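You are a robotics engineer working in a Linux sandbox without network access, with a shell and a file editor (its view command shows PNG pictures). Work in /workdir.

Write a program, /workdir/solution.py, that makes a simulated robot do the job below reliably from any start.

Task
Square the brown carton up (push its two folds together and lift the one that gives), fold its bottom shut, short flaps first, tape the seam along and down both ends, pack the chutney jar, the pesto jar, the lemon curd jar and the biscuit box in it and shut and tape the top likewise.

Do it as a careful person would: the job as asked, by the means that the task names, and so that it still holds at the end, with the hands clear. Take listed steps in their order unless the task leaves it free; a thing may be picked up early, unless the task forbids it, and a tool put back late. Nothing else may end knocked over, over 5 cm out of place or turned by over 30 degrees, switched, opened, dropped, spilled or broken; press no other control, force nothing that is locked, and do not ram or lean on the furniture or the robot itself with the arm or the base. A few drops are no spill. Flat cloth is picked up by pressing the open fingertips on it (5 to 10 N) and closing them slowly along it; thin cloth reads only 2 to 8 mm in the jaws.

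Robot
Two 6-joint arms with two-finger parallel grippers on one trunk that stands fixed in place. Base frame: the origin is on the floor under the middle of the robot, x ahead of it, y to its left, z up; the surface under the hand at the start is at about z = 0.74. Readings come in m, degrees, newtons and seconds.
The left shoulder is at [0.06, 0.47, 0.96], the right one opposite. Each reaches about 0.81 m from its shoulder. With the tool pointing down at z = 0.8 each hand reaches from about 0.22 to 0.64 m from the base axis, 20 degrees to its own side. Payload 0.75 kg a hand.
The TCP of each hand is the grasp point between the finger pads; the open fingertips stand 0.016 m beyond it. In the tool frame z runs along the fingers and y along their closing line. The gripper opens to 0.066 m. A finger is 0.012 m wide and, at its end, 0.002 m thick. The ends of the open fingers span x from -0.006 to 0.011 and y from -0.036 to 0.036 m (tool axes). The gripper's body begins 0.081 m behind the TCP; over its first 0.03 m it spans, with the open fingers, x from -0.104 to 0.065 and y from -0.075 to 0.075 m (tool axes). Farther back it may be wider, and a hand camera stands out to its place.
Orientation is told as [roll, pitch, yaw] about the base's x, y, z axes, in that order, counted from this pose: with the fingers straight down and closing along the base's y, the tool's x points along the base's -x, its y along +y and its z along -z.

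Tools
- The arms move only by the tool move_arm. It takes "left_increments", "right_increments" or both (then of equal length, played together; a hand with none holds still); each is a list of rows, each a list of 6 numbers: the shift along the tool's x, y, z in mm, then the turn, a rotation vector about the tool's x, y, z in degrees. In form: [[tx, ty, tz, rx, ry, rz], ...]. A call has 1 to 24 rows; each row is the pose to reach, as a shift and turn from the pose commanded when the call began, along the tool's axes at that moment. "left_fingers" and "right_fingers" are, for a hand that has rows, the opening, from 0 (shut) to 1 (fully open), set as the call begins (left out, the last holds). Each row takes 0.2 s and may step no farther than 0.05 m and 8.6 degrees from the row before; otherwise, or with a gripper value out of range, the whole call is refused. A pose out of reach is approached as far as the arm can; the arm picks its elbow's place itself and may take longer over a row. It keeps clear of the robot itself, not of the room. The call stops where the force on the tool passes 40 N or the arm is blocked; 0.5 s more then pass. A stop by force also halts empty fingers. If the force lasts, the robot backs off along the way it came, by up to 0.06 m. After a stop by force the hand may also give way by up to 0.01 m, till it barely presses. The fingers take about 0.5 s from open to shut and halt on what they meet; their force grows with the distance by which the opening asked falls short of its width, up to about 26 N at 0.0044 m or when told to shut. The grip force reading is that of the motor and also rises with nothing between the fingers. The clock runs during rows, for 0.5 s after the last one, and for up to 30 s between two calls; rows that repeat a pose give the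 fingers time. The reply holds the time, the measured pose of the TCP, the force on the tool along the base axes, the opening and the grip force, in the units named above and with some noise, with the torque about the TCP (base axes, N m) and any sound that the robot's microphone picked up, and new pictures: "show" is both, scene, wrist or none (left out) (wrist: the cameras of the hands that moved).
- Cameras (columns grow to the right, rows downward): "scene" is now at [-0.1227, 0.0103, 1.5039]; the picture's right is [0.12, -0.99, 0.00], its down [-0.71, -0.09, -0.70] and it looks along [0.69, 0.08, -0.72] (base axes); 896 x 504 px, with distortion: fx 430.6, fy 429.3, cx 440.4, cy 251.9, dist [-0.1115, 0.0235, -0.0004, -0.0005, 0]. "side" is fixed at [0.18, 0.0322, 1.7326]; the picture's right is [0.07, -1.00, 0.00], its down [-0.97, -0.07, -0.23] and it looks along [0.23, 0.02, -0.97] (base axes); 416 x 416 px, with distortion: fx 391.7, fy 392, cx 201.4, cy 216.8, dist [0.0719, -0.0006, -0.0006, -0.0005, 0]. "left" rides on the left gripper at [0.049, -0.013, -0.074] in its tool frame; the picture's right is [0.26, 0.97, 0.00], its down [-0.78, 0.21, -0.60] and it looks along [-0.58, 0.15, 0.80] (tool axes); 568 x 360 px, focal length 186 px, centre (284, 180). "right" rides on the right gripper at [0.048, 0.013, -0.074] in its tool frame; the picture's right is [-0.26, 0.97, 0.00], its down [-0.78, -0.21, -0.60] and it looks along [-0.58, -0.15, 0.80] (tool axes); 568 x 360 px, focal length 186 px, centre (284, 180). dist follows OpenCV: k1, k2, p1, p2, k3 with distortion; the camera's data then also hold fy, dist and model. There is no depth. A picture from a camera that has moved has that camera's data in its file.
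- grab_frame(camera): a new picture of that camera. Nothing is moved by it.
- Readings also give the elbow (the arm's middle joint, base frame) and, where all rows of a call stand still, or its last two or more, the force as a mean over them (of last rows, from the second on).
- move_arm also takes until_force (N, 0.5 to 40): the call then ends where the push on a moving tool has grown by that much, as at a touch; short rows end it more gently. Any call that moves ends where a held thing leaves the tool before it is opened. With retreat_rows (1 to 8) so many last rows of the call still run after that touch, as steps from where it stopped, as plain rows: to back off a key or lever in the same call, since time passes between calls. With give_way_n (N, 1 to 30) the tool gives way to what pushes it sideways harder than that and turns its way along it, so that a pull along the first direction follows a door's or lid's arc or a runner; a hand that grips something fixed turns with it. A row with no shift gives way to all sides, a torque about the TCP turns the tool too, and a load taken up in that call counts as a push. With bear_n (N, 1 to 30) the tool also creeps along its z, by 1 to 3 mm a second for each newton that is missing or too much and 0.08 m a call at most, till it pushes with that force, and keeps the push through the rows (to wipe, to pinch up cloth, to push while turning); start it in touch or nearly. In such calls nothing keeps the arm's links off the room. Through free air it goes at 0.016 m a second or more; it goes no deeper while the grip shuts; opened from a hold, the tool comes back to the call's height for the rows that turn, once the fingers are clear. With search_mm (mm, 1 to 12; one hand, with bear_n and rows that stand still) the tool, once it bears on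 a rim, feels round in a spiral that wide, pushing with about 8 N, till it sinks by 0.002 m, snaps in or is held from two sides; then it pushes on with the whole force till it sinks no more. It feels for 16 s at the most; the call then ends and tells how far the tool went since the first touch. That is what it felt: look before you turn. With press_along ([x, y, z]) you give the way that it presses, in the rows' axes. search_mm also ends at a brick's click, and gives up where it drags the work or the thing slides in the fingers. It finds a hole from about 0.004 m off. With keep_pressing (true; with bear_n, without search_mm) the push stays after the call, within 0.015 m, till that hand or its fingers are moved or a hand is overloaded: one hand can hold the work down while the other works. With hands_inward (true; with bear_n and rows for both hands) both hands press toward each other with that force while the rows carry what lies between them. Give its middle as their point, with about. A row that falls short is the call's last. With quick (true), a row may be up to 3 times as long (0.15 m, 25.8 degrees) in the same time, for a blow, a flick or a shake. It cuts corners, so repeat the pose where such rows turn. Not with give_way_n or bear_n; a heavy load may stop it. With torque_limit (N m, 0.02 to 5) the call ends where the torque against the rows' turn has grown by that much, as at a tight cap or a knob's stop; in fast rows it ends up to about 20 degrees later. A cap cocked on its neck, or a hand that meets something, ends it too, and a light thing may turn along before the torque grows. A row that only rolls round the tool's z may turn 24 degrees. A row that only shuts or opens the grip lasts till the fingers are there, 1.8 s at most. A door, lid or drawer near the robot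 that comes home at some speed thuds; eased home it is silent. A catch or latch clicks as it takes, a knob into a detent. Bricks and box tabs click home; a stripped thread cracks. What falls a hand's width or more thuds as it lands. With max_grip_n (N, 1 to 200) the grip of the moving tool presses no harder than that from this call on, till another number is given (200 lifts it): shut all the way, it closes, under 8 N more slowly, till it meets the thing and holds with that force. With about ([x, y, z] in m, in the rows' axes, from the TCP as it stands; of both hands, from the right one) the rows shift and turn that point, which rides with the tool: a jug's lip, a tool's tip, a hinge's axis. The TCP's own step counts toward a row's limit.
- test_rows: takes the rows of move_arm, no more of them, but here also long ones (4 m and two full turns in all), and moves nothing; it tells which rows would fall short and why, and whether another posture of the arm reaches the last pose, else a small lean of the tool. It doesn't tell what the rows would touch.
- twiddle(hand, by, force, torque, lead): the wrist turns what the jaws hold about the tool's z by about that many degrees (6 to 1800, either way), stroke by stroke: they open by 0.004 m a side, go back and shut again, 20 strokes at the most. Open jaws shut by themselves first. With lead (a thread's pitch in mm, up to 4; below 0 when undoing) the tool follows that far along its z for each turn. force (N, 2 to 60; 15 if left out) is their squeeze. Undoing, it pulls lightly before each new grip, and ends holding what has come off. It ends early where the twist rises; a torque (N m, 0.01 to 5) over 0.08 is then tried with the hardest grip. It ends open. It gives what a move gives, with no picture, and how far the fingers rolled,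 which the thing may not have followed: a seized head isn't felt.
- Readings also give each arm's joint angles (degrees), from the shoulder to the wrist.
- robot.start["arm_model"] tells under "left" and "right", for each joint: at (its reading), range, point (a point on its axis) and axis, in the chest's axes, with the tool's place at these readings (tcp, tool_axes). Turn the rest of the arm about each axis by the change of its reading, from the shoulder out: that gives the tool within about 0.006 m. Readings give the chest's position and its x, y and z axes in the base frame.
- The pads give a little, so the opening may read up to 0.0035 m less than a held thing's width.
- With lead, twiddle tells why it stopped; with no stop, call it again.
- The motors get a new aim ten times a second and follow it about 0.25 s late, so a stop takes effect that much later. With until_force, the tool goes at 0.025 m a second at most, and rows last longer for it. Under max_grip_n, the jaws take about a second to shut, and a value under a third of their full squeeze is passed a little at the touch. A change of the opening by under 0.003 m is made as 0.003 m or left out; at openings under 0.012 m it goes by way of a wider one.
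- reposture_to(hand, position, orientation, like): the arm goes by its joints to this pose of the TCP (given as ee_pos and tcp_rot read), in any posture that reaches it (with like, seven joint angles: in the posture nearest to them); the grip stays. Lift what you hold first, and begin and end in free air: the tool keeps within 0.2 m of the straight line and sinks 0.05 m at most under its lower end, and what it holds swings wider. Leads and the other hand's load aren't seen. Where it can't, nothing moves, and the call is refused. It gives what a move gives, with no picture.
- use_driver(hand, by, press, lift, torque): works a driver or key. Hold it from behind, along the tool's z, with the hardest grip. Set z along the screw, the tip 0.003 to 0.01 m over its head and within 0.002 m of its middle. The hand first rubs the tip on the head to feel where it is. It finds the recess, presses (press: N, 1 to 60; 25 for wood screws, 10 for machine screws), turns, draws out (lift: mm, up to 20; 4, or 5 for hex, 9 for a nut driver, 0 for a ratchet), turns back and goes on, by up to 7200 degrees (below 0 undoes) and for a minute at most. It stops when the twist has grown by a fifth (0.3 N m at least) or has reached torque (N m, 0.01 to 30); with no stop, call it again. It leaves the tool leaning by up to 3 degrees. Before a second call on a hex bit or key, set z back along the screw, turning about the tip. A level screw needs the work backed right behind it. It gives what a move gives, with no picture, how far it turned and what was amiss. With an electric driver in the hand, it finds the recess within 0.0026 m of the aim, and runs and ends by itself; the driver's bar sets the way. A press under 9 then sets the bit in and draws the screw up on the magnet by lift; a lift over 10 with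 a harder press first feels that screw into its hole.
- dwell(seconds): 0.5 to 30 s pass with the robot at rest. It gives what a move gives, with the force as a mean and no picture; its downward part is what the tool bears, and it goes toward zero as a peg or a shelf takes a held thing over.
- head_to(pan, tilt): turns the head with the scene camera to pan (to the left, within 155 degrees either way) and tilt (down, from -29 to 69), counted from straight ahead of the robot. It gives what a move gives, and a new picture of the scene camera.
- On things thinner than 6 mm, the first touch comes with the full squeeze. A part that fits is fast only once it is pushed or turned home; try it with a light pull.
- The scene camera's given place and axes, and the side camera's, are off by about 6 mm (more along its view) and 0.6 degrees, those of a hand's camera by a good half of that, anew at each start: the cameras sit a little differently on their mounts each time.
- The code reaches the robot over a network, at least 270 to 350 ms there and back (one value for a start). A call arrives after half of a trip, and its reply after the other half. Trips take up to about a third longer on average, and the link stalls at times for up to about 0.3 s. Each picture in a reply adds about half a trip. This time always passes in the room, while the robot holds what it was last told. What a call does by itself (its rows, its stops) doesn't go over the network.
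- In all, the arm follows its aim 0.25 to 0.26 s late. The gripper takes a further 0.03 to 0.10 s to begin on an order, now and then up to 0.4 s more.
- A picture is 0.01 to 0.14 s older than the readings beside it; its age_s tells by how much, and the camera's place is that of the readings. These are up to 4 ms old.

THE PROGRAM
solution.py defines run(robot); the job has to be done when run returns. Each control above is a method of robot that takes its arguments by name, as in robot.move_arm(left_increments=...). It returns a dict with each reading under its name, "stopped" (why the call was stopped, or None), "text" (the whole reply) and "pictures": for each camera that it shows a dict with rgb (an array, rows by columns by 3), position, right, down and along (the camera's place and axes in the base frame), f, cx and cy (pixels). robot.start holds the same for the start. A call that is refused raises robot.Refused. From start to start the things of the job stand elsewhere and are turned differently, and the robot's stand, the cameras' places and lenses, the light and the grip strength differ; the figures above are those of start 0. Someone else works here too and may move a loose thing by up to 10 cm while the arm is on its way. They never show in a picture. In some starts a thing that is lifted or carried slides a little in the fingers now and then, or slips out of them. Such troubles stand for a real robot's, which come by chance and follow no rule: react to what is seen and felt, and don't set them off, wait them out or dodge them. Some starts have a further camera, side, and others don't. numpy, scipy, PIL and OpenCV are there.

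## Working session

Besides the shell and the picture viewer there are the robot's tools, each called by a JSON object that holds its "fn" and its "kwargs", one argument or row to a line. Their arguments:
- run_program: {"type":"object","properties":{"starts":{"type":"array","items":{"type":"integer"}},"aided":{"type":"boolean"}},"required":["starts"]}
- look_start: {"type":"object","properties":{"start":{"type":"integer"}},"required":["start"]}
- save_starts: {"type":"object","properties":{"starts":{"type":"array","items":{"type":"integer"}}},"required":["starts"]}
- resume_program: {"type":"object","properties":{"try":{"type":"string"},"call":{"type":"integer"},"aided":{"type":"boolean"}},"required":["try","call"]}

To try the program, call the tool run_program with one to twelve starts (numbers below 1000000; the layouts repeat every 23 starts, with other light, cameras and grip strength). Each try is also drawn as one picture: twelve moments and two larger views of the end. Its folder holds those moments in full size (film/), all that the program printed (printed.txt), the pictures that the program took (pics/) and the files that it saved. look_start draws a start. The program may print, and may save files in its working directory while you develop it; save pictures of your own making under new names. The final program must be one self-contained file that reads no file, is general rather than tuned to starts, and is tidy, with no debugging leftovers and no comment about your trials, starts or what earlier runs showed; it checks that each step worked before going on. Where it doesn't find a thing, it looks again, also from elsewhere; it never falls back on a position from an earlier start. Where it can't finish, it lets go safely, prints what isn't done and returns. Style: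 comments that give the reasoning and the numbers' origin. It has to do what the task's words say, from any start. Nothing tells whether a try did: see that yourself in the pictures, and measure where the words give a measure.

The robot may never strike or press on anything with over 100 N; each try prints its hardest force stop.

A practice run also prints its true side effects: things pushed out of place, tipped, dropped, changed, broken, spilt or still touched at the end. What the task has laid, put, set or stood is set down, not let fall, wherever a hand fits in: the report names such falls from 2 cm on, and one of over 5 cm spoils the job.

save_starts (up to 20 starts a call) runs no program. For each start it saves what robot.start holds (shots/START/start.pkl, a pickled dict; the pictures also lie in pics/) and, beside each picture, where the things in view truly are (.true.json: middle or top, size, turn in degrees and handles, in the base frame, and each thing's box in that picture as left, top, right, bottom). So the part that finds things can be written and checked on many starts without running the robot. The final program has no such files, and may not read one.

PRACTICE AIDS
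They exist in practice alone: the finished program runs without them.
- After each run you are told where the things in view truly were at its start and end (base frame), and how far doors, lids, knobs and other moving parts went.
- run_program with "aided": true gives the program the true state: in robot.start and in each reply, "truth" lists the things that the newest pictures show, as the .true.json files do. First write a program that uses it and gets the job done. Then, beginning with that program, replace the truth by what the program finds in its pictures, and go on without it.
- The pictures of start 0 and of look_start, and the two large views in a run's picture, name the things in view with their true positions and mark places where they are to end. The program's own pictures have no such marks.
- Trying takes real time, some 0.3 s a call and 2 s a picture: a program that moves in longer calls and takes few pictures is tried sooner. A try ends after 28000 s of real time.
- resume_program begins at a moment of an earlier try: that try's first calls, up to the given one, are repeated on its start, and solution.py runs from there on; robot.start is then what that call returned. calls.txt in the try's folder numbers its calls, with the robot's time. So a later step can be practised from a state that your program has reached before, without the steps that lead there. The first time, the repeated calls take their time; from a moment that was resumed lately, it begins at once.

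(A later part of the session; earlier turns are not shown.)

```bash
cd /workdir && cat src/e_flaps.py
```

```text
# ----------------------------------------------------------------------------
# Folding the upper flaps.  They spring back to half their angle, and the empty carton slides at 0.5 N, so a
# hand always holds what is folded and takes up the other one's push.
# ----------------------------------------------------------------------------
def squared(carton):
    """The standing carton, exactly level and square."""
    along = unit(flat(carton.along))
    return carton.but(axes=np.column_stack([along, np.cross(Z, along), Z]), corner=90.0)


def on_flap(carton, side, angle, radius, clear=0.0):
    """The point `clear` off the outer face of a flap that is bent by `angle`, `radius` from its crease."""
    crease, outward = carton.crease(side)
    return crease + turn(np.cross(outward, Z), angle) @ (Z * radius + outward * clear)


def against(carton, side, angle):
    """The direction that folds this flap further."""
    return on_flap(carton, side, angle, 0, -1) - carton.crease(side)[0]


def nip(carton, side, angle, back, tilt, offset):
    """The hand that pinches a flap, leaning by `tilt` in its plane toward `back`, where its camera is."""
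    flap = on_flap(carton, side, angle, 1) - carton.crease(side)[0]
    s, c = np.sin(np.radians(tilt)), np.cos(np.radians(tilt))
    return tips_at(on_flap(carton, side, angle, 0.034) + back * offset, tool_axes(-flap * c - back * s, back * c - flap * s))


def backed(pose, by):
    return pose[0] - pose[1][:, 2] * by, pose[1]


def check_unmoved(job, doubt):
    """With the hands poised over it, see that nobody has moved the carton while they were on their way."""
    before = job.carton
    if np.linalg.norm(job.locate(doubt).crease(NEAR)[0] - before.crease(NEAR)[0]) > 0.008:
        raise Failed("the carton has been moved")


def take_flaps(job, holds):
    """Pinch flaps with {arm: function that gives its pose on a carton}.  Returns the carton as last seen."""
    body = job.body
    for _ in range(3):
        for arm, hold in holds.items():
            body.travel({arm: backed(hold(job.carton), 0.07)}, fingers={arm: 0.8})
        carton = job.locate(STANDING)
        body.place({arm: backed(hold(carton), 0.05) for arm, hold in holds.items()})
        body.move({arm: hold(carton) for arm, hold in holds.items()}, step=0.015)
        body.grip(dict.fromkeys(holds, 0))
        if all(map(holds_card, holds)):
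            return carton
        leave_flaps(body, *holds)
    raise Failed("the hands do not get hold of the flaps")


def leave_flaps(body, *arms):
    body.grip(dict.fromkeys(arms, 0.7))
    body.move({arm: backed(arm.goal, 0.06) for arm in arms})


def loosen_short_flaps(job):
    """Bend each stiff short flap in a pinch: a push would shear the open tube."""
    body, right = job.body, job.body.right
    for side in (FAR, NEAR):
        def hold(carton, angle=None):
            back = np.cross(Z, carton.wall(NEAR)[1])
            return nip(carton, side, carton.upper[side] if angle is None else angle, back, 15, -0.015)

        if job.carton.upper[side] < 30:
            carton = take_flaps(job, {right: hold})
            body.move({right: [hold(carton, angle) for angle in (10, 20, 31, 42, 33, 25)]}, step=0.01, swing=4)
            leave_flaps(body, right)
            job.carton.upper[side] = 18
    job.locate(STANDING)


def on_short_flaps(body, carton, angle, reach):
    """Each hand's pose and its way to push: the left one's shut tips, which lead, on the near flap, and one of
    the right one's open fingers on the far flap, in the end `reach` from its crease.
    """
    lead = np.clip(1.2 * angle, angle, 92)
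    near = on_flap(carton, NEAR, lead, np.interp(lead, (-42, -15, 30), (0.07, 0.06, 0.05)), 0.005)
    far = on_flap(carton, FAR, angle, np.interp(angle, (-42, -15, 45, 60), (0.066, 0.058, 0.058, reach)))
    poses = {body.left: tips_at(near, leaning(-carton.along, np.interp(lead, (-25, 30, 60, 90), (65, 40, 40, 50)))),
             body.right: tips_at(far + carton.axes @ vec(0.0345, 0.018, 0.002), tool_axes(-Z, carton.side))}
    return poses, {body.left: against(carton, NEAR, lead), body.right: against(carton, FAR, angle)}


def push_short_flaps(body, carton, angle, reach):
    """Push both short flaps from `angle` on.  Tells whether they lie level.

    In a tube that is not quite square their corners wedge against the long flaps.  That would square the
    tube, did the push not pin it to the table: so wherever the push passes some 15 N, the hands let up.
    """
    jams = 0
    while jams < 4:
        poses, ways = on_short_flaps(body, carton, angle, reach)
        body.move(poses, push={arm: way * 4 for arm, way in ways.items()}, step=0.01)
        if any(arm.lag @ way > 0.013 for arm, way in ways.items()):
            body.move({arm: (arm.pose[0] - way * 0.002, arm.goal[1]) for arm, way in ways.items()},
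                      push=dict.fromkeys(ways, 0 * Z), step=0.015)
            angle, jams = min(angle + 3, 88), jams + 1
        elif angle < 88:
            angle = min(angle + (18 if angle < 30 else 10), 88)
        else:
            return True
    return False


def fold_short_flaps(job):
    """Push the short flaps in against each other, which squares the tube, and leave the right hand holding both.

    Their edges end up 50 mm apart, and its open fingers span 70: it has to be within 5 mm of the middle,
    and 10 mm or more right of the seam, to leave the left flap room.
    """
    body = job.body
    left, right = body.arms
    carton, reach = squared(job.locate(STANDING)), 0.066
    angle = min(*carton.upper[:2], 45) - 14
    poses = on_short_flaps(body, carton, angle, reach)[0]
    for arm in (right, left):
        body.travel({arm: (poses[arm][0] + Z * 0.05, poses[arm][1])}, fingers={arm: arm is right})
    check_unmoved(job, STANDING)
    for tolerance in (0.004, 0.004, 0.005, 0.006, 0.006):
        body.place(on_short_flaps(body, carton, angle, reach)[0], step=0.015)
        if push_short_flaps(body, carton, angle + 18, reach):
            carton = squared(job.locate(HELD, guess=carton.but(upper=(100, 90, *carton.upper[2:]))))
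            miss = (carton.mouth - right.tips) @ carton.along
            if max(abs(miss), 0.014 + (carton.mouth - right.tips) @ carton.side) < tolerance:
                break
            way_back, sprung, reach = (72, 56, 40), (52, 48), np.clip(reach + miss / 2, 0.06, 0.07)
        else:
            way_back, sprung = (56, 35, 14), (30, 35)
        # The fingers do not slide on the flaps but drag the carton, so they have to let go to be set anew.
        stages = [on_short_flaps(body, carton, stage, reach)[0] for stage in way_back]
        body.move({arm: [poses[arm] for poses in stages] for arm in body.arms}, push=dict.fromkeys(body.arms, 0 * Z), step=0.012)
        carton, angle = squared(job.locate(HELD, guess=carton.but(upper=(*sprung, *carton.upper[2:])))), way_back[-1]
    else:
        raise Failed("the short flaps do not come to rest under the right hand")
    a = carton.along
    body.move({left: [left.shifted(Z * 0.03 + a * 0.02), left.shifted(Z * 0.11 + a * 0.08)]}, push={left: 0 * Z})
    body.move({right: right.shifted(-Z * 0.003)}, push={right: -Z * 5})
    body.move({left: left.shifted(Y * 0.12 + Z * 0.04)})
    body.travel({left: PARKED})
    job.carton.upper[:2] = 90


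def push_flap(job, arm, side, hand, stages):
    """Fold a long flap through stages of angle and force.  The fingertips' lag tells when it jams."""
    for angle, force in stages:
        way = against(job.carton, side, angle)
        job.body.move({arm: hand(angle)}, push={arm: way * force}, step=0.01)
        if arm.lag @ way > 0.022:
            raise Failed("a long flap jams")
        job.carton.upper[side] = np.clip(angle, job.carton.upper[side], 90)


def check_shut(job, arm):
    """Fingertips that press on shut flaps are 7 mm over the short flaps' creases, and up to 8 more as they lean."""
    if not 0 < arm.tips[2] - job.carton.mouth[2] < 0.019:
        raise Failed("a long flap does not lie flat")


def fold_left_flap(job):
    """Half shut, the left flap keeps the short ones down, and the right hand can leave from under it.

    That has to wait till the flap all but meets its fingers: on a steeper one the push would slide the carton away.
    """
    body = job.body
    left, right = body.arms
    carton = squared(job.locate(HELD))
    a, s = carton.along, carton.side

    def hand(angle):
        lean = np.clip(142 - angle, 50, 78)  # low, to pass under the right hand; turned, to reach farther
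        return tips_at(on_flap(carton, LEFT, angle, np.interp(angle, (-48, -20), (0.07, 0.063)), 0.004),
                       tool_axes(leaning(turn(Z, 16) @ s, lean)[:, 2], a))

    first = min(carton.upper[LEFT], -8) - 22
    point, axes = hand(first)
    body.travel({left: (point + Z * 0.05 - s * 0.03, axes)}, fingers={left: 0})
    body.place({left: hand(first)})
    last = np.interp((right.tips - carton.mouth) @ s, (0.005, 0.016), (52, 64))
    push_flap(job, left, LEFT, hand, ((-20, 3), (-5, 3), (5, 3), (15, 3), (25, 3), (35, 3), (45, 4), (last - 6, 4), (last, 4)))
    if (job.locate(HELD).centre - carton.centre) @ s > 0.012:
        raise Failed("the left flap jams, and the carton slides")
    body.move({right: right.shifted(Z * 0.1 + s * 0.02)}, push={right: 0 * Z})
    push_flap(job, left, LEFT, hand, ((75, 4), (90, 4), (97, 6)))  # from 10 N on, shut fingertips pierce the card
    check_shut(job, left)


def fold_right_flap(job):
    body, right = job.body, job.body.right
    body.move({right: right.shifted(job.carton.side * 0.08 + Z * 0.02)}, fingers={right: 0})
    carton = squared(job.locate(HELD))
    a, s = carton.along, carton.side

    def hand(angle):
        axes = turn(s, -12) @ turn(a, -np.interp(angle, (-45, -15, 12), (55, 48, 30))) @ tool_axes(-Z, a)
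        return tips_at(on_flap(carton, RIGHT, angle, np.interp(angle, (-45, -15), (0.07, 0.06)), 0.004) - a * 0.03, axes)

    first = min(carton.upper[RIGHT], 0) - 16
    point, axes = hand(first)
    body.travel({right: (point + Z * 0.05, axes)})
    body.place({right: hand(first)}, step=0.015)
    # A crease that has never been bent takes 7 N at about 16 degrees.
    stages = (-15, 3), (3, 4), (12, 7), (20, 7), (30, 5), (45, 4), (60, 4), (75, 4), (90, 4), (94, 6)
    push_flap(job, right, RIGHT, hand, [stage for stage in stages if stage[0] > first + 5])
    check_shut(job, right)


def is_shut(carton):
    """Left alone, long flaps that no tape holds spring up to 55 degrees at the most."""
    return carton.upper[2:].min() > 75


def hold_seam(job):
    """The left hand lets its flap spring up and comes down on it again, open, astride the seam's near end."""
    body = job.body
    left, right = body.arms
    carton = squared(job.locate(HELD))
    a, s = carton.along, carton.side

    def hand(angle, radius, roll=12):
        axes = turn(a, roll) @ leaning(-a, 35)  # rolled, so that the left finger comes down first
        return tips_at(on_flap(carton, LEFT, angle, radius, 0.005) + a * 0.062 + axes[:, 1] * np.sign(axes[:, 1] @ s) * 0.034, axes)

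    if left.push.any():
        body.move({left: [left.shifted(Z * 0.03 - s * 0.005), left.shifted(Z * 0.07 - s * 0.04)]}, push={left: 0 * Z}, step=0.012)
        body.move({left: left.shifted(Z * 0.03 + a * 0.04)}, fingers={left: 1})
    point, axes = hand(25, 0.055)
    body.travel({left: (point + Z * 0.03, axes)}, fingers={left: 1})
    body.place({left: hand(28, 0.055)}, step=0.015)
    body.move({left: [hand(50, 0.052), hand(70, 0.048), hand(88, 0.044)]}, push={left: -Z * 3}, step=0.01)
    body.move({left: hand(96, 0.042, 0)}, push={left: -Z * 9}, step=0.01)
    if right.push.any():
        body.move({right: right.shifted(Z * 0.1 + s * 0.05)}, push={right: 0 * Z})
        body.move({right: right.shifted(Z * 0.05 + s * 0.05)}, fingers={right: 1})
    check_shut(job, left)
    if not is_shut(job.locate(HELD, guess=job.carton.but(upper=90))):
        raise Failed("the long flaps do not lie flat")


def fold_flaps(job):
    """Shut the upper end.  Long flaps that have been folded before keep the short ones down by themselves."""
    if job.carton.upper[2:].max() < 44:
        if job.carton.lower.min() < 45:
            loosen_short_flaps(job)
        fold_short_flaps(job)
    if not is_shut(job.carton):
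        fold_left_flap(job)
        fold_right_flap(job)
    hold_seam(job)
```

```bash
cd /workdir && cat src/h_pack.py && cat dev/x.py dev/w.py
```

```text
# ----------------------------------------------------------------------------
# Packing, by the left hand.
# ----------------------------------------------------------------------------
# Places in the carton: along and across from its middle, then the hand's heading from the seam's, its tilt and
# its roll.  Found by a search for the widest gap (9 mm) between things, fingers, gripper and boards.
JAR_SLOTS = (-0.059, -0.015, -37, 12, -7), (-0.021, 0.034, -95, 21, -1), (0.059, 0.033, -93, 15, 9)
BISCUIT_SLOT = 0.022, -0.033, 1, -1, -9
DEPTH = 0.018  # of the fingertips below a thing's top


class Thing:
    """A jar, or with `way` for its long direction the biscuit box; `top` is the middle of its top."""

    def __init__(self, top, way=None):
        self.top, self.way = top, way
        self.jar = way is None
        self.width, self.height = JAR if self.jar else BISCUITS

    def near(self, other, within):
        return self.jar == other.jar and np.linalg.norm(self.top - other.top) < within

    def posts(self):
        ends = [self.top] if self.jar else np.linspace(self.top - self.way * 0.025, self.top + self.way * 0.025, 3)
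        return posts(ends, 0.027, self.top[2])


def things_in(job, view, around, half):
    """The things near `around` that are not in the carton."""
    found = [*map(Thing, find_jars(view, around, half)), *(Thing(*box) for box in find_biscuits(view, around, half))]
    return [thing for thing in found if (abs((thing.top - job.carton.centre) @ job.carton.axes)[:2] > (0.11, 0.085)).any()]


def sight_things(job):
    """The things still to pack, nearest to the left shoulder first.

    A thing counts once two pictures agree on its place; a pattern on the table shifts between them.
    """
    left, middle = job.body.left, job.tray.mean(0)
    things, seen, packed = [], [], sum(thing.jar for thing in job.packed)
    for swing, back in ((0, 0.14), (25, 0.1), (0, 0.2), (-25, 0.1), (0, 0.05), (25, 0.18)):
        out = turn(Z, swing) @ unit(flat(middle - left.shoulder))
        job.body.travel({left: tips_at(flat(middle) - out * back + Z * 1.0, leaning(out, 10))}, fingers={left: 1})
        found = things_in(job, job.eyes.look("left"), middle, 0.27)
        for thing in found:
            if any(thing.near(other, 0.007) for other in seen):
                things = [other for other in things if not thing.near(other, 0.04)] + [thing]
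        seen += found
        if len(things) + len(job.packed) >= 4 and sum(thing.jar for thing in things) + packed == 3:
            break
    return sorted(things, key=lambda thing: np.linalg.norm(thing.top - left.shoulder))


def holding(top, out, tilt):
    return tips_at(top - Z * DEPTH, leaning(out, tilt))


def elbow_room(job, pose, others):
    obstacles = np.vstack([NOTHING, *(other.posts() for other in others)])
    return min(0.012, *(leeway(job.body.left, (pose[0] + Z * up, pose[1]), obstacles, job.carton) for up in (0, 0.03)))


def thing_grasp(job, thing, tilt, others):
    """How good the best way to take a thing is, and the hand's heading and tilt for it: as near to `tilt` as may be."""
    out = bearing(thing.top - job.body.left.shoulder)
    yaws = range(-60, 61, 10) if thing.jar else [wrap(bearing(thing.way) - out, 180)]
    return max((elbow_room(job, holding(thing.top, heading(out + yaw), lean), others)
                - 0.0004 * abs(lean - tilt) - 0.00003 * abs(yaw - 10), out + yaw, lean)
               for yaw in yaws for lean in range(tilt - 6, 58, 3))


def take_thing(job, thing, tilt, others):
    """Look again from ever closer, and grip.  Returns the hand's heading and tilt."""
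    body, left = job.body, job.body.left
    _, yaw, lean = thing_grasp(job, thing, tilt, others)
    for stand_off in (0.09, 0.05):
        point, axes = holding(thing.top, heading(yaw), lean)
        over = point + unit(Z - axes[:, 2]) * stand_off, axes
        body.travel({left: over}, fingers={left: 1})
        body.settle(left)
        seen = [other for other in things_in(job, job.eyes.look("left"), thing.top, 0.08) if thing.near(other, 0.025)]
        if not seen:
            raise Failed("a thing is no longer where it was")
        thing.top, thing.way = seen[0].top, seen[0].way
        if not thing.jar:
            yaw += wrap(bearing(thing.way) - yaw, 180)
    body.move({left: holding(thing.top, heading(yaw), lean)}, step=0.012)
    body.grip({left: 0}, max_grip_n=200 if thing.jar else 12)  # a hard grip would dent the biscuit box
    job.carried = thing, left.goal
    check_hold(left, thing)
    return yaw, lean


def check_hold(arm, thing):
    if abs(arm.gap + 0.0015 - thing.width) > 0.004:
        raise Failed("the left hand has no proper hold of what it is to pack")


def stand(job):
    """Let go of the thing that the left hand has stood on the tray."""
    body, left = job.body, job.body.left
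    body.grip({left: 1}, max_grip_n=200)
    job.carried = None
    body.move({left: left.shifted(unit(Z - left.goal[1][:, 2]) * 0.06)})


def put_back(job):
    """Bring the carried thing back to where it was taken, if it is still in the hand."""
    body, left = job.body, job.body.left
    thing, (point, axes) = job.carried
    if left.gap > thing.width / 2:
        if np.linalg.norm(left.goal[0] - point) > 0.02:
            body.move({left: [(flat(left.goal[0]) + Z * 1.0, left.goal[1]), (flat(point) + Z * 1.0, axes)]}, step=0.015)
            body.place({left: (point + Z * 0.03, axes)}, step=0.015)
            body.feel({left: -Z}, 0.04, lag=0.003)
    stand(job)


def bring_nearer(job, thing, yaw, lean, tilt, others):
    """A far thing is only reached with a slanting hand: stand it on the tray's emptied part to take it anew."""
    body, left = job.body, job.body.left
    obstacles = np.vstack([NOTHING, *(other.posts() for other in others)])

    def merit(top):
        return min(thing_grasp(job, Thing(top, thing.way), tilt, others)[0], distance(top[None] - Z, obstacles) - 0.035,
                   elbow_room(job, holding(top, heading(yaw), lean), others))

    top = max(flat(midline(job.tray, 0.12, 9)) + Z * thing.top[2], key=merit)
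    body.move({left: [left.shifted(Z * 0.02), holding(top + Z * 0.02, heading(yaw), lean)]}, step=0.02)
    body.move({left: holding(top, heading(yaw), lean)}, step=0.008)
    stand(job)
    thing.top = top


def put_in(job, thing, slot):
    """Carry the held thing over the spread flaps and set it down in its place."""
    body, left = job.body, job.body.left
    along, across, yaw, tilt, roll = slot

    def hand(up):
        carton = squared(job.carton)
        lean = carton.axes @ turn(Z, yaw) @ turn(X, roll)
        floor = TABLE + 2 * BOARD + 0.001 + thing.width / 2 * abs(np.sin(np.radians(roll)))
        foot = flat(carton.centre) + carton.axes @ vec(along, across, floor + up)
        return tips_at(foot + lean @ Z * (thing.height - DEPTH), lean @ leaning(-X, tilt))

    middle = flat(job.carton.centre)
    near = unit(flat(left.shoulder - middle))
    body.move({left: [left.shifted(Z * 0.04), left.shifted(Z * 0.1 + unit(flat(left.shoulder - left.tips)) * 0.03)]}, step=0.015)
    check_hold(left, thing)
    body.move({left: [(middle + near * 0.22 + Z * 1.0, left.goal[1]), (middle + near * 0.08 + Z * 1.0, hand(0)[1])]}, step=0.02)
    if astray(job.locate(STANDING), for_packing(job)) > 0.03:
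        raise Failed("the carton has been moved")
    middle = flat(job.carton.centre)
    body.move({left: (middle * 0.3 + flat(hand(0)[0]) * 0.7 + Z * 0.95, hand(0)[1])}, step=0.015)
    body.place({left: hand(0.085)}, step=0.012)
    check_hold(left, thing)
    body.move({left: hand(0.012)}, step=0.01)
    body.feel({left: -Z}, 0.024, lag=0.003)
    left.take_stock()  # or the pressing hand would drop onto the thing next to it
    with contextlib.suppress(Stopped):
        body.grip({left: min(1, (thing.width + 0.009) / 0.066)}, max_grip_n=200)
    if left.gap < thing.width + 0.002:
        raise Failed("the fingers do not open inside the carton")
    job.packed.append(thing)
    job.carried = None
    body.move({left: [left.shifted(Z * 0.02 - left.goal[1][:, 2] * 0.02), ((middle + flat(hand(0)[0])) / 2 + Z * 0.94, hand(0)[1]),
                      (middle + near * 0.08 + Z * 0.97, hand(0)[1])]}, step=0.012)
    body.move({left: (middle + near * 0.18 + Z * 1.02, hand(0)[1])})


def pack_next(job):
    things = sight_things(job)
    if not things:
        raise Failed("not all things to pack are to be seen")
    thing, *others = things
    slot = JAR_SLOTS[sum(other.jar for other in job.packed)] if thing.jar else BISCUIT_SLOT
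    yaw, lean = take_thing(job, thing, slot[3], others)
    if lean > slot[3] + 6:
        bring_nearer(job, thing, yaw, lean, slot[3], others)
        take_thing(job, thing, slot[3], others)
    put_in(job, thing, slot)


def pack(job):
    draw_to(job, for_packing(job))
    while len(job.packed) < 4:
        pack_next(job)
    job.body.travel({job.body.left: PARKED})
WATCH=()
def marked(name):
    f=globals()[name]
    def g(job,*a):
        job.mark(name+"'"*sum(t.rstrip("'")==name for t in job.hist)); return f(job,*a)
    g.__name__=name; globals()[name]=g; return f,g
_m=dict(marked(n) for n in 'get_ready square_up lift_tube fold_flaps fold_short_flaps fold_left_flap take_gun lay_tape check_tape turn_over spread_flaps pack let_go'.split())
STAGES=tuple((_m.get(s,s),n) for s,n in STAGES)
def print(*a):
    e=sys.exc_info()[1]
    log('**',JOB.body.n,*a,*(['%s:%d'%(f.name,f.lineno) for f in traceback.extract_tb(e.__traceback__)[1:] if f.name!='g'] if e else [])); builtins.print(*a)
def run(robot,resume=None):
    """resume=(run, mark, index of the stage, steps to finish that stage with)"""
    global JOB; JOB=job=Job(robot); first=0
    try:
        if resume:
            job.restore(*resume[:2]); first=resume[2]
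            if len(resume)>3:
                try:
                    for s in resume[3]: s(job)
                    first+=1
                except Failed as e: print(e); let_go(job); look_again(job,STAGES[first][0])
        for stage,name in STAGES[first:LAST]:
            if not see_through(job,stage,name): print('NOT DONE',name); break
        else: print('ALL DONE')
    except Exception as e: print('CRASH',repr(e))
    job.mark('end'); job.peek('end')
    if QUIET: job.body.call('head_to',pan=150,tilt=-25)
LAST=None; QUIET=True
WATCH=('lay_tape',)
```

```bash
cd /workdir && ls | head -80; ls -d tries/124* 2>/dev/null; cat L TR
```

```text
L
TR
TS
TT
TU
__pycache__
dev
mk.sh
old
pics
runs
shots
solution.py
src
start0
v
#!/bin/bash
# L [run-prefix] [grep pattern]
r=${1:-$(ls /workdir/runs | sort | tail -1 | cut -c1-3)}
for d in /workdir/runs/$r*/; do echo "---- $(basename $d)"; grep -E -- "${2:-.}" $d/log.txt | tail -${N:-200} | cut -c1-${W:-190}; done; date +%H:%M
#!/bin/bash
# TR run from to : trace lines joined with their truth
awk -v a=$2 -v b=$3 '/^[0-9]/{on=($1>=a&&$1<=b); if(on) printf "\n%s",$0; next} on{sub(/^ +/," "); printf "%s",$0} END{print ""}' /workdir/runs/$1/trace.txt | sed -E "s/ q5 [-0-9]+//g; s/ g(0\.[0-9]|6[56]\.[0-9])//g; ${SED:-}" | cut -c1-${W:-230}
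```

```bash
cd /workdir && ./L 124_start122 '^==|^\*\*' ; ./L 124_start124 '^==|^\*\*'
```

```text
---- 124_start122
== get_ready call 0 t 0
== square_up call 87 t 165
== lift_tube call 165 t 283
== fold_flaps call 218 t 368
== fold_short_flaps call 241 t 407
== fold_left_flap call 260 t 436
== take_gun call 303 t 500
== lay_tape call 338 t 582
** 382 While shutting and taping the bottom: the tape does not take. seal:1900 lay_tape:1837
== let_go call 382 t 638
== fold_flaps' call 399 t 682
== fold_left_flap' call 399 t 682
== take_gun' call 442 t 746
== lay_tape' call 475 t 818
** 550 While shutting and taping the bottom: stopped in row 4 (right hand): the arm was blocked. seal:1900 lay_tape:1854 roll:1799 move:294 send:320
== let_go' call 550 t 922
** 567 While shutting and taping the bottom: the carton does not look as it should. look_again:2252 relocate:964
== let_go'' call 567 t 973
** 573 While shutting and taping the bottom: the carton does not look as it should. look_again:2252 relocate:964
== let_go''' call 573 t 980
** 578 NOT DONE shutting and taping the bottom
== end call 578 t 988
18:38
---- 124_start124
== get_ready call 0 t 0
== square_up call 105 t 200
== lift_tube call 164 t 293
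== fold_flaps call 204 t 366
== fold_short_flaps call 227 t 406
== fold_left_flap call 247 t 437
== take_gun call 290 t 503
== lay_tape call 305 t 535
== check_tape call 409 t 711
== turn_over call 414 t 721
== spread_flaps call 435 t 771
== pack call 467 t 835
** 486 While packing: the left hand has no proper hold of what it is to pack. pack:2202 pack_next:2196 put_in:2171 check_hold:2110
== let_go call 486 t 868
== pack' call 507 t 901
== fold_flaps' call 652 t 1163
== fold_short_flaps' call 652 t 1163
== fold_left_flap' call 682 t 1210
== take_gun' call 726 t 1276
== lay_tape' call 759 t 1348
== check_tape' call 856 t 1521
** 861 ALL DONE
== end call 861 t 1531
18:38
```

```bash
cd /workdir && W=260 ./TR 124_start122 298 340; sed -n 1,400p runs/124_start122/calls.txt | sed -n 305,325p | cut -c1-400
```

```text
298 hold_seam:1648 l(349 -48 972) lag(-0 -1 0) F(-3 8 -2)
299 hold_seam:1649 l(336 -67 930) lag(-0 -0 -2) F(-0 2 8)
300 hold_seam:1650 l(335 -69 923) lag(2 2 -8) F(-5 12 15)
301 hold_seam:1652 r(374 -178 1014) lag(-4 2 -0) F(-0 0 -4)
302 hold_seam:1653 r(343 -218 1065) lag(-0 0 -0) F(6 4 2)
304 take_gun:1707 r(374 -469 1068) lag(-3 -1 -2) F(-6 -0 -5)
306 take_gun:1709 r(434 -503 940) lag(3 -7 -20) F(2 -1 3)
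307 take_gun:1709 r(439 -509 920) lag(-1 -0 -0) F(1 0 3)
309 take_gun:1715 r(441 -511 868) lag(-8 -3 -68) F(1 -0 3)
310 take_gun:1715 r(438 -513 818) lag(-5 -1 -18) F(2 -1 3)
311 take_gun:1715 r(434 -514 800) lag(-1 0 -0) F(1 1 3)
312 take_gun:1716 r(434 -515 751) lag(-1 1 -0) F(3 0 3)
313 take_gun:1716 r(433 -514 750) lag(-1 -0 -0) F(-1 0 2)
314 take_gun:1717 r(434 -514 750) lag(-1 -0 -0) F(1 -0 0)
315 take_gun:1717 r(435 -514 751) lag(-2 0 -0) F(-0 -0 0) g23.5
316 take_gun:1722 r(460 -517 833) lag(13 -2 137) F(-1 0 1)
317 take_gun:1723 r(462 -517 834) lag(-2 0 -1) F(0 -0 -4)
318 take_gun:1723 r(462 -517 835) lag(-2 -0 -2) F(0 0 -4)
319 take_gun:1728 r(463 -517 835) lag(-3 -0 -2) F(2 -1 -3)
320 take_gun:1728 r(463 -517 836) lag(-3 0 -2) F(1 -0 -3)
321 take_gun:1729 r(463 -517 942) lag(-2 -0 -8) F(0 1 -4)
322 take_gun:1707 r(394 -478 1046) lag(-22 8 20) F(1 0 -5)
323 take_gun:1707 r(370 -470 1069) lag(1 0 -4) F(1 -1 -3)
326 take_gun:1709 r(428 -505 948) lag(6 -11 -28) F(-0 1 3)
327 take_gun:1709 r(435 -516 919) lag(-1 -0 2) F(-0 0 3)
329 take_gun:1715 r(429 -521 800) lag(0 -0 0) F(2 1 3)
330 take_gun:1716 r(429 -521 750) lag(1 0 0) F(2 0 2)
331 take_gun:1716 r(428 -521 749) lag(2 -0 1) F(-4 1 2)
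332 take_gun:1717 r(428 -521 749) lag(2 -0 1) F(-1 1 -1)
333 take_gun:1717 r(429 -522 749) lag(1 1 1) F(-0 -1 0) g22.3
334 take_gun:1722 r(468 -524 966) lag(1 -0 4) F(2 0 -9) g21.9
335 take_gun:1723 r(468 -524 968) lag(2 -0 2) F(-5 1 -7) g21.9
336 take_gun:1723 r(469 -524 968) lag(1 -0 2) F(-3 0 -5) g21.6
340 swing_gun:1736 r(435 -243 1036) lag(-34 61 128) F(3 0 -7) g21.6
305 503.8 s grab_frame
306 509.7 s move_arm
307 511.4 s move_arm
308 511.7 s grab_frame
309 517.6 s move_arm
310 523.3 s move_arm
311 526.0 s move_arm
312 527.8 s move_arm
313 528.9 s move_arm
314 529.9 s move_arm
315 534.4 s move_arm
316 537.4 s move_arm
317 538.5 s move_arm
318 540.1 s move_arm
319 541.1 s move_arm
320 543.2 s move_arm
321 544.8 s move_arm
322 550.5 s move_arm
323 552.5 s move_arm
324 553.6 s reposture_to
325 553.9 s grab_frame
```

```bash
cd /workdir && grep -h -i -E "stopped|left the|slip" runs/12[34]*/log.txt runs/111*/log.txt | cut -c1-260 | sort | uniq | head -20; cat dev/hooks.py 2>/dev/null | head -120; cat mk.sh
```

```text
** 259 While shutting and taping the bottom: stopped in row 6 (left hand): the force on the tool passed its limit at 40 N. seal:1823 fold_flaps:1622 hold_seam:1603 move:294 send:320
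** 335 While shutting and taping the bottom: stopped in row 7 (right hand): the held thing left the tool. seal:1892 lay_tape:1791 swing_gun:1736 travel:349 move:294 send:320
** 535 While packing: stopped in row 3 (left hand): the force on the tool passed its limit at 40 N. pack:2202 pack_next:2194 bring_nearer:2143 move:294 send:320
** 550 While shutting and taping the bottom: stopped in row 4 (right hand): the arm was blocked. seal:1900 lay_tape:1854 roll:1799 move:294 send:320
** 645 While shutting and taping the top: stopped in row 1 (right hand): the force on the tool passed its limit at 40 N. seal:1823 lay_tape:1752 place:336 settle:331 send:320
** 728 While shutting and taping the top: stopped in row 1 (right hand): the force on the tool passed its limit at 40 N. seal:1823 lay_tape:1752 place:336 settle:331 send:320
** 894 While shutting and taping the top: stopped in row 2 (right hand): the force on the tool passed its limit at 40 N. seal:1823 fold_flaps:1621 fold_right_flap:1577 push_flap:1522 move:294 send:320
STOPPED 259 stopped in row 6 (left hand): the force on the tool passed its limit at 40 N (the readings are from after the  hold_seam:1603
STOPPED 316 stopped in row 8 (right hand): the held thing left the tool; the commanded pose is now the measured one take_gun:1722
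STOPPED 335 stopped in row 7 (right hand): the held thing left the tool; the commanded pose is now the measured one swing_gun:1736
STOPPED 453 stopped in row 19 (right hand): the held thing left the tool; the commanded pose is now the measured one take_gun:1722
STOPPED 535 stopped in row 3 (left hand): the force on the tool passed its limit at 40 N (the readings are from after the  bring_nearer:2143
STOPPED 549 stopped in row 4 (right hand): the arm was blocked; the commanded pose is now the measured one lay_tape:1854
STOPPED 644 stopped in row 1 (right hand): the force on the tool passed its limit at 40 N (the readings are from after the lay_tape:1752
STOPPED 646 stopped in row 4 (right hand): the force on the tool passed its limit at 40 N (the readings are from after the let_go:2117
STOPPED 727 stopped in row 1 (right hand): the force on the tool passed its limit at 40 N (the readings are from after the lay_tape:1752
STOPPED 729 stopped in row 4 (right hand): the force on the tool passed its limit at 40 N (the readings are from after the let_go:2117
STOPPED 737 stopped in row 9 (right hand): the held thing left the tool; the commanded pose is now the measured one take_gun:1722
STOPPED 894 stopped in row 2 (right hand): the force on the tool passed its limit at 40 N (the readings are from after the fold_right_flap:1577

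# ======================= development hooks =======================
import builtins,pickle,os,glob,sys,traceback,time as _time
np.set_printoptions(precision=4, suppress=True, linewidth=200)
_log=open('log.txt','a') if os.path.exists('.link') else None
def log(*a):
    builtins.print(*a,file=_log,flush=True) if _log else builtins.print(*a)
A=vec
def ii(v,k=1): return '('+' '.join('%.0f'%(x*k) for x in v)+')'
def true_carton(T,top=False):
    g=lambda n:T.get('brown carton '+n)
    c=T['brown carton']; new=c.get('at',0)
    fresh=lambda n:g(n) is not None and g(n).get('at',0)>=new-3
    w=[n for n in('left wall','back wall','right wall') if fresh(n)] or ['left wall']
    up=unit(A(*g(w[0])['axis'])); corner=g(w[0])['now']; corner=180-corner if w[0]=='back wall' else corner
    for n,sg in(('back bottom',1),('front top',1),('back top',-1),('front bottom',-1)):
        if fresh(n+' flap'): a=A(*g(n+' flap')['axis'])*sg; break
    else: a=heading(c['yaw'])
    a=unit(a-(a@up)*up); ax=np.column_stack([a,np.cross(up,a),up])
    ang=lambda e:[(g(n+' '+e+' flap') or {}).get('now',0) for n in('right','left','back','front')]
    C=Carton(np.zeros(3),ax,corner,ang('bottom'),ang('top')); C.centre=A(*c['centre'])-C.wall(LEFT)[0]
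    if top or (top is None and up[2]<-.5):
        C=Carton(C.centre,ax*(-1,1,-1),180-corner,C.lower[[1,0,2,3]],C.upper[[1,0,2,3]])
    return C
def cstr(C): return '%s yaw %.0f tilt %.0f c%.0f u%s'%(ii(C.centre,1000),bearing(C.along),np.degrees(np.arccos(min(1,abs(C.up[2])))),C.corner,ii(C.upper))+(' l'+ii(C.lower) if np.abs(C.lower).max()>4 and np.abs(C.lower-90).max()>4 else '')
_Body=Body
class Body(_Body):
    def __init__(s,robot):
        _Body.__init__(s,robot); s.n=0; s.T={}; s.time=0; s.note(robot.start)
    def note(s,r):
        for t in r.get('truth') or []: s.T[t['name']]=dict(t,at=s.n)
        s.time=r.get('time_s',s.time)
        if r.get('stopped'): log('STOPPED',s.n,r['stopped'][:110],where())
        ex=[l for l in r['text'].split('\n') if l and not l.startswith(('left_','right_','chest','head pan','time_s','taken','left joints allow','right joints allow','stops so far','stopped in'))]
        if ex: log('  [%d]'%s.n,' | '.join(ex)[:200])
    def call(s,name,**k):
        r=_Body.call(s,name,**k); s.n+=1; s.note(r)
        if name=='move_arm': _trace.write('%d %s %s\n'%(s.n,where(),' '.join('%s%s lag%s F%s g%.1f q5 %.0f'%(a.name[0],ii(a.pose[0]+a.pose[1]@a.nose,1000),ii(a.lag,1000),ii(a.force),a.gap*1000,a.joints[4]) for a in s.arms if a.name+'_increments' in k))); _trace.flush()
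        if name=='move_arm' and s.T and where().split(':')[0] in WATCH:
            w=where(); s.call('grab_frame',camera='scene'); o='      T '+cstr(true_carton(s.T,None)).replace('tilt 0 ','').split(' l(')[0] if 'brown carton' in s.T else ''
            if s.right.nose[0]>.05: o+=gun_truth(s)
            _trace.write(o+'\n')
        return r
WATCH=()
def gun_truth(b):
    t=b.T.get('red tape gun'); R=b.right
    if not t or t['at']<b.n-1 or not t.get('handles'): return ' gun?'
    c=A(*t['centre']); h=A(*t['handles'][0]); Gm=R.pose[1]@GUN_AXES
    d0=Gm@unit(A(.093,.018,0)); d=unit(c-h); ax=np.cross(d0,d); Gt=turn(ax,np.degrees(np.arcsin(np.linalg.norm(ax))))@Gm
    r=c+Gt@A(.141,-.0505,0); C=true_carton(b.T,None); F=squared(C).axes; top=C.centre+Z*(HEIGHT/2+BOARD/2)
    r0=R.pose[0]+R.pose[1]@ROLLER; rg=R.goal[0]+R.goal[1]@ROLLER; phi=lambda G:np.degrees(np.arctan2(-G[2,0],-G[:,0]@F[:,0]))
    if not hasattr(b,'shift'): b.shift=b.job.carton.centre-C.centre
    r0=r0-b.shift; rg=rg-b.shift; dt=R.pose[1].T@d
    return ' | roller%s read%s goal%s phi %.0f %.0f %.0f tool%s seat %.1f %.1f'%(ii((r-top)@F,1000),ii((r0-top)@F,1000),ii((rg-top)@F,1000),phi(Gt),phi(Gm),phi(R.goal[1]@GUN_AXES),ii((r-r0)@R.pose[1]@GUN_AXES,1000),np.degrees(np.arctan2(dt[2],dt[0])),np.degrees(np.arcsin(dt[1])))
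_trace=open('trace.txt' if _log else os.devnull,'a')
def where():
    f=sys._getframe(2)
    while f and f.f_code.co_name in('call','send','move','place','settle','grip','travel','feel','note','locate','look','fit','reposture','peek','roll','bend','push_short_flaps','push_flap'): f=f.f_back
    return '%s:%d'%(f.f_code.co_name,f.f_lineno) if f else ''
_Eyes=Eyes
class Eyes(_Eyes):
    def look(s,camera='scene'):
        v=_Eyes.look(s,camera); v.n=s.body.n; return v
    def fit(s,carton,doubt,views,*a,**k):
        before=pickle.dumps((carton.__dict__,doubt,[(v.n,v.camera,v.joints) for v in views],s.errors,a,k))
        r=_Eyes.fit(s,carton,doubt,views,*a,**k); s.shares=r[1]; s.fits=getattr(s,'fits',0)+1
        with open('fits.pkl' if _log else os.devnull,'ab') as f: pickle.dump((s.body.n,before,s.body.T),f)
        return r
_Job=Job
class Job(_Job):
    def __init__(s,robot):
        _Job.__init__(s,robot); s.hist={}; s.body.job=s
    def locate(s,*a,**k):
        s.eyes.fits=0
        try: C=_Job.locate(s,*a,**k)
        except Failed: s.compare(None); raise
        s.body.__dict__.pop('shift',0); s.compare(C); return C
    def compare(s,C):
        b=s.body; o='#%d %s sh%s%s'%(b.n,where(),ii(s.eyes.shares,100),' x%d'%s.eyes.fits if s.eyes.fits>1 else '')
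        if 'brown carton' in b.T:
            t=true_carton(b.T,None); o+=' T '+cstr(t)
            if C: o+=' | d%s r%s c%.0f u%s'%(ii(C.centre-t.centre,1000),ii(rotvec(C.axes@t.axes.T)),C.corner-t.corner,ii(C.upper-t.upper))
        elif C: o+=' E '+cstr(C)
        log(o)
    def peek(s,tag=''):
        """the truth alone"""
        b=s.body
        if b.T: b.call('grab_frame',camera='scene')
        if 'brown carton' in b.T: log('#%d %s %s T %s'%(b.n,where(),tag,cstr(true_carton(b.T,None))))
    def mark(s,tag):
        b=s.body; own={k:(v.__dict__ if isinstance(v,_Carton) else [t.__dict__ for t in v] if k=='packed' else None if k=='carried' else () if k=='aloft' else v) for k,v in s.__dict__.items() if k not in('body','eyes','hist')}
        s.hist[tag]=pickle.dumps(dict(n=b.n,T=b.T,own=own,errors=s.eyes.errors,left=b.left.__dict__,right=b.right.__dict__))
        if _log: pickle.dump(s.hist,open('hist.pkl','wb'))
        log('== %s call %d t %.0f'%(tag,b.n,b.time))
    def restore(s,run,tag):
        b=s.body; s.hist=pickle.load(open(glob.glob('/workdir/runs/%s/hist.pkl'%run)[0],'rb')); st=pickle.loads(s.hist[tag])
        b.n=st['n']; b.T=st['T']; s.eyes.errors=st['errors']; s.__dict__.update(st['own'])
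        if s.carton: s.carton=Carton(*[s.carton[k] for k in('centre','axes','corner','upper','lower')])
        s.packed=[Thing(t['top'],t['way']) for t in s.packed]
        for a in b.arms: a.__dict__.update(st[a.name])
_Carton=Carton
def dev(robot,steps,resume=None):
    """resume=(run, name of the step to begin with)"""
    job=Job(robot); names=[s.__name__ for s in steps]; names=[n+"'"*names[:i].count(n) for i,n in enumerate(names)]
    if resume: job.restore(*resume)
    try:
        for name,step in list(zip(names,steps))[names.index(resume[1]) if resume else 0:]:
            job.mark(name); step(job)
        job.mark('end'); job.peek('end')
    except Exception as e:
        log('FAILED',job.body.n,repr(e),*['%s:%d'%(f.name,f.lineno) for f in traceback.extract_tb(e.__traceback__)[1:]]); job.peek('failed')
    job.body.call('head_to',pan=150,tilt=-25)
    return job

_take_gun=take_gun
def take_gun(job):
    global GUN_AXES,ROLLER
    GUN_AXES,ROLLER=seated(SEAT); _take_gun(job); b=job.body
    if b.T:
        b.call('grab_frame',camera='right'); b.call('grab_frame',camera='scene'); log('#%d gun'%(b.n-1),gun_truth(b)[-40:],'gap %.1f'%(b.right.gap*1000))
#!/bin/bash
cd /workdir; cat src/*.py dev/hooks.py "$@" > solution.py; python3 -m py_compile solution.py
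```

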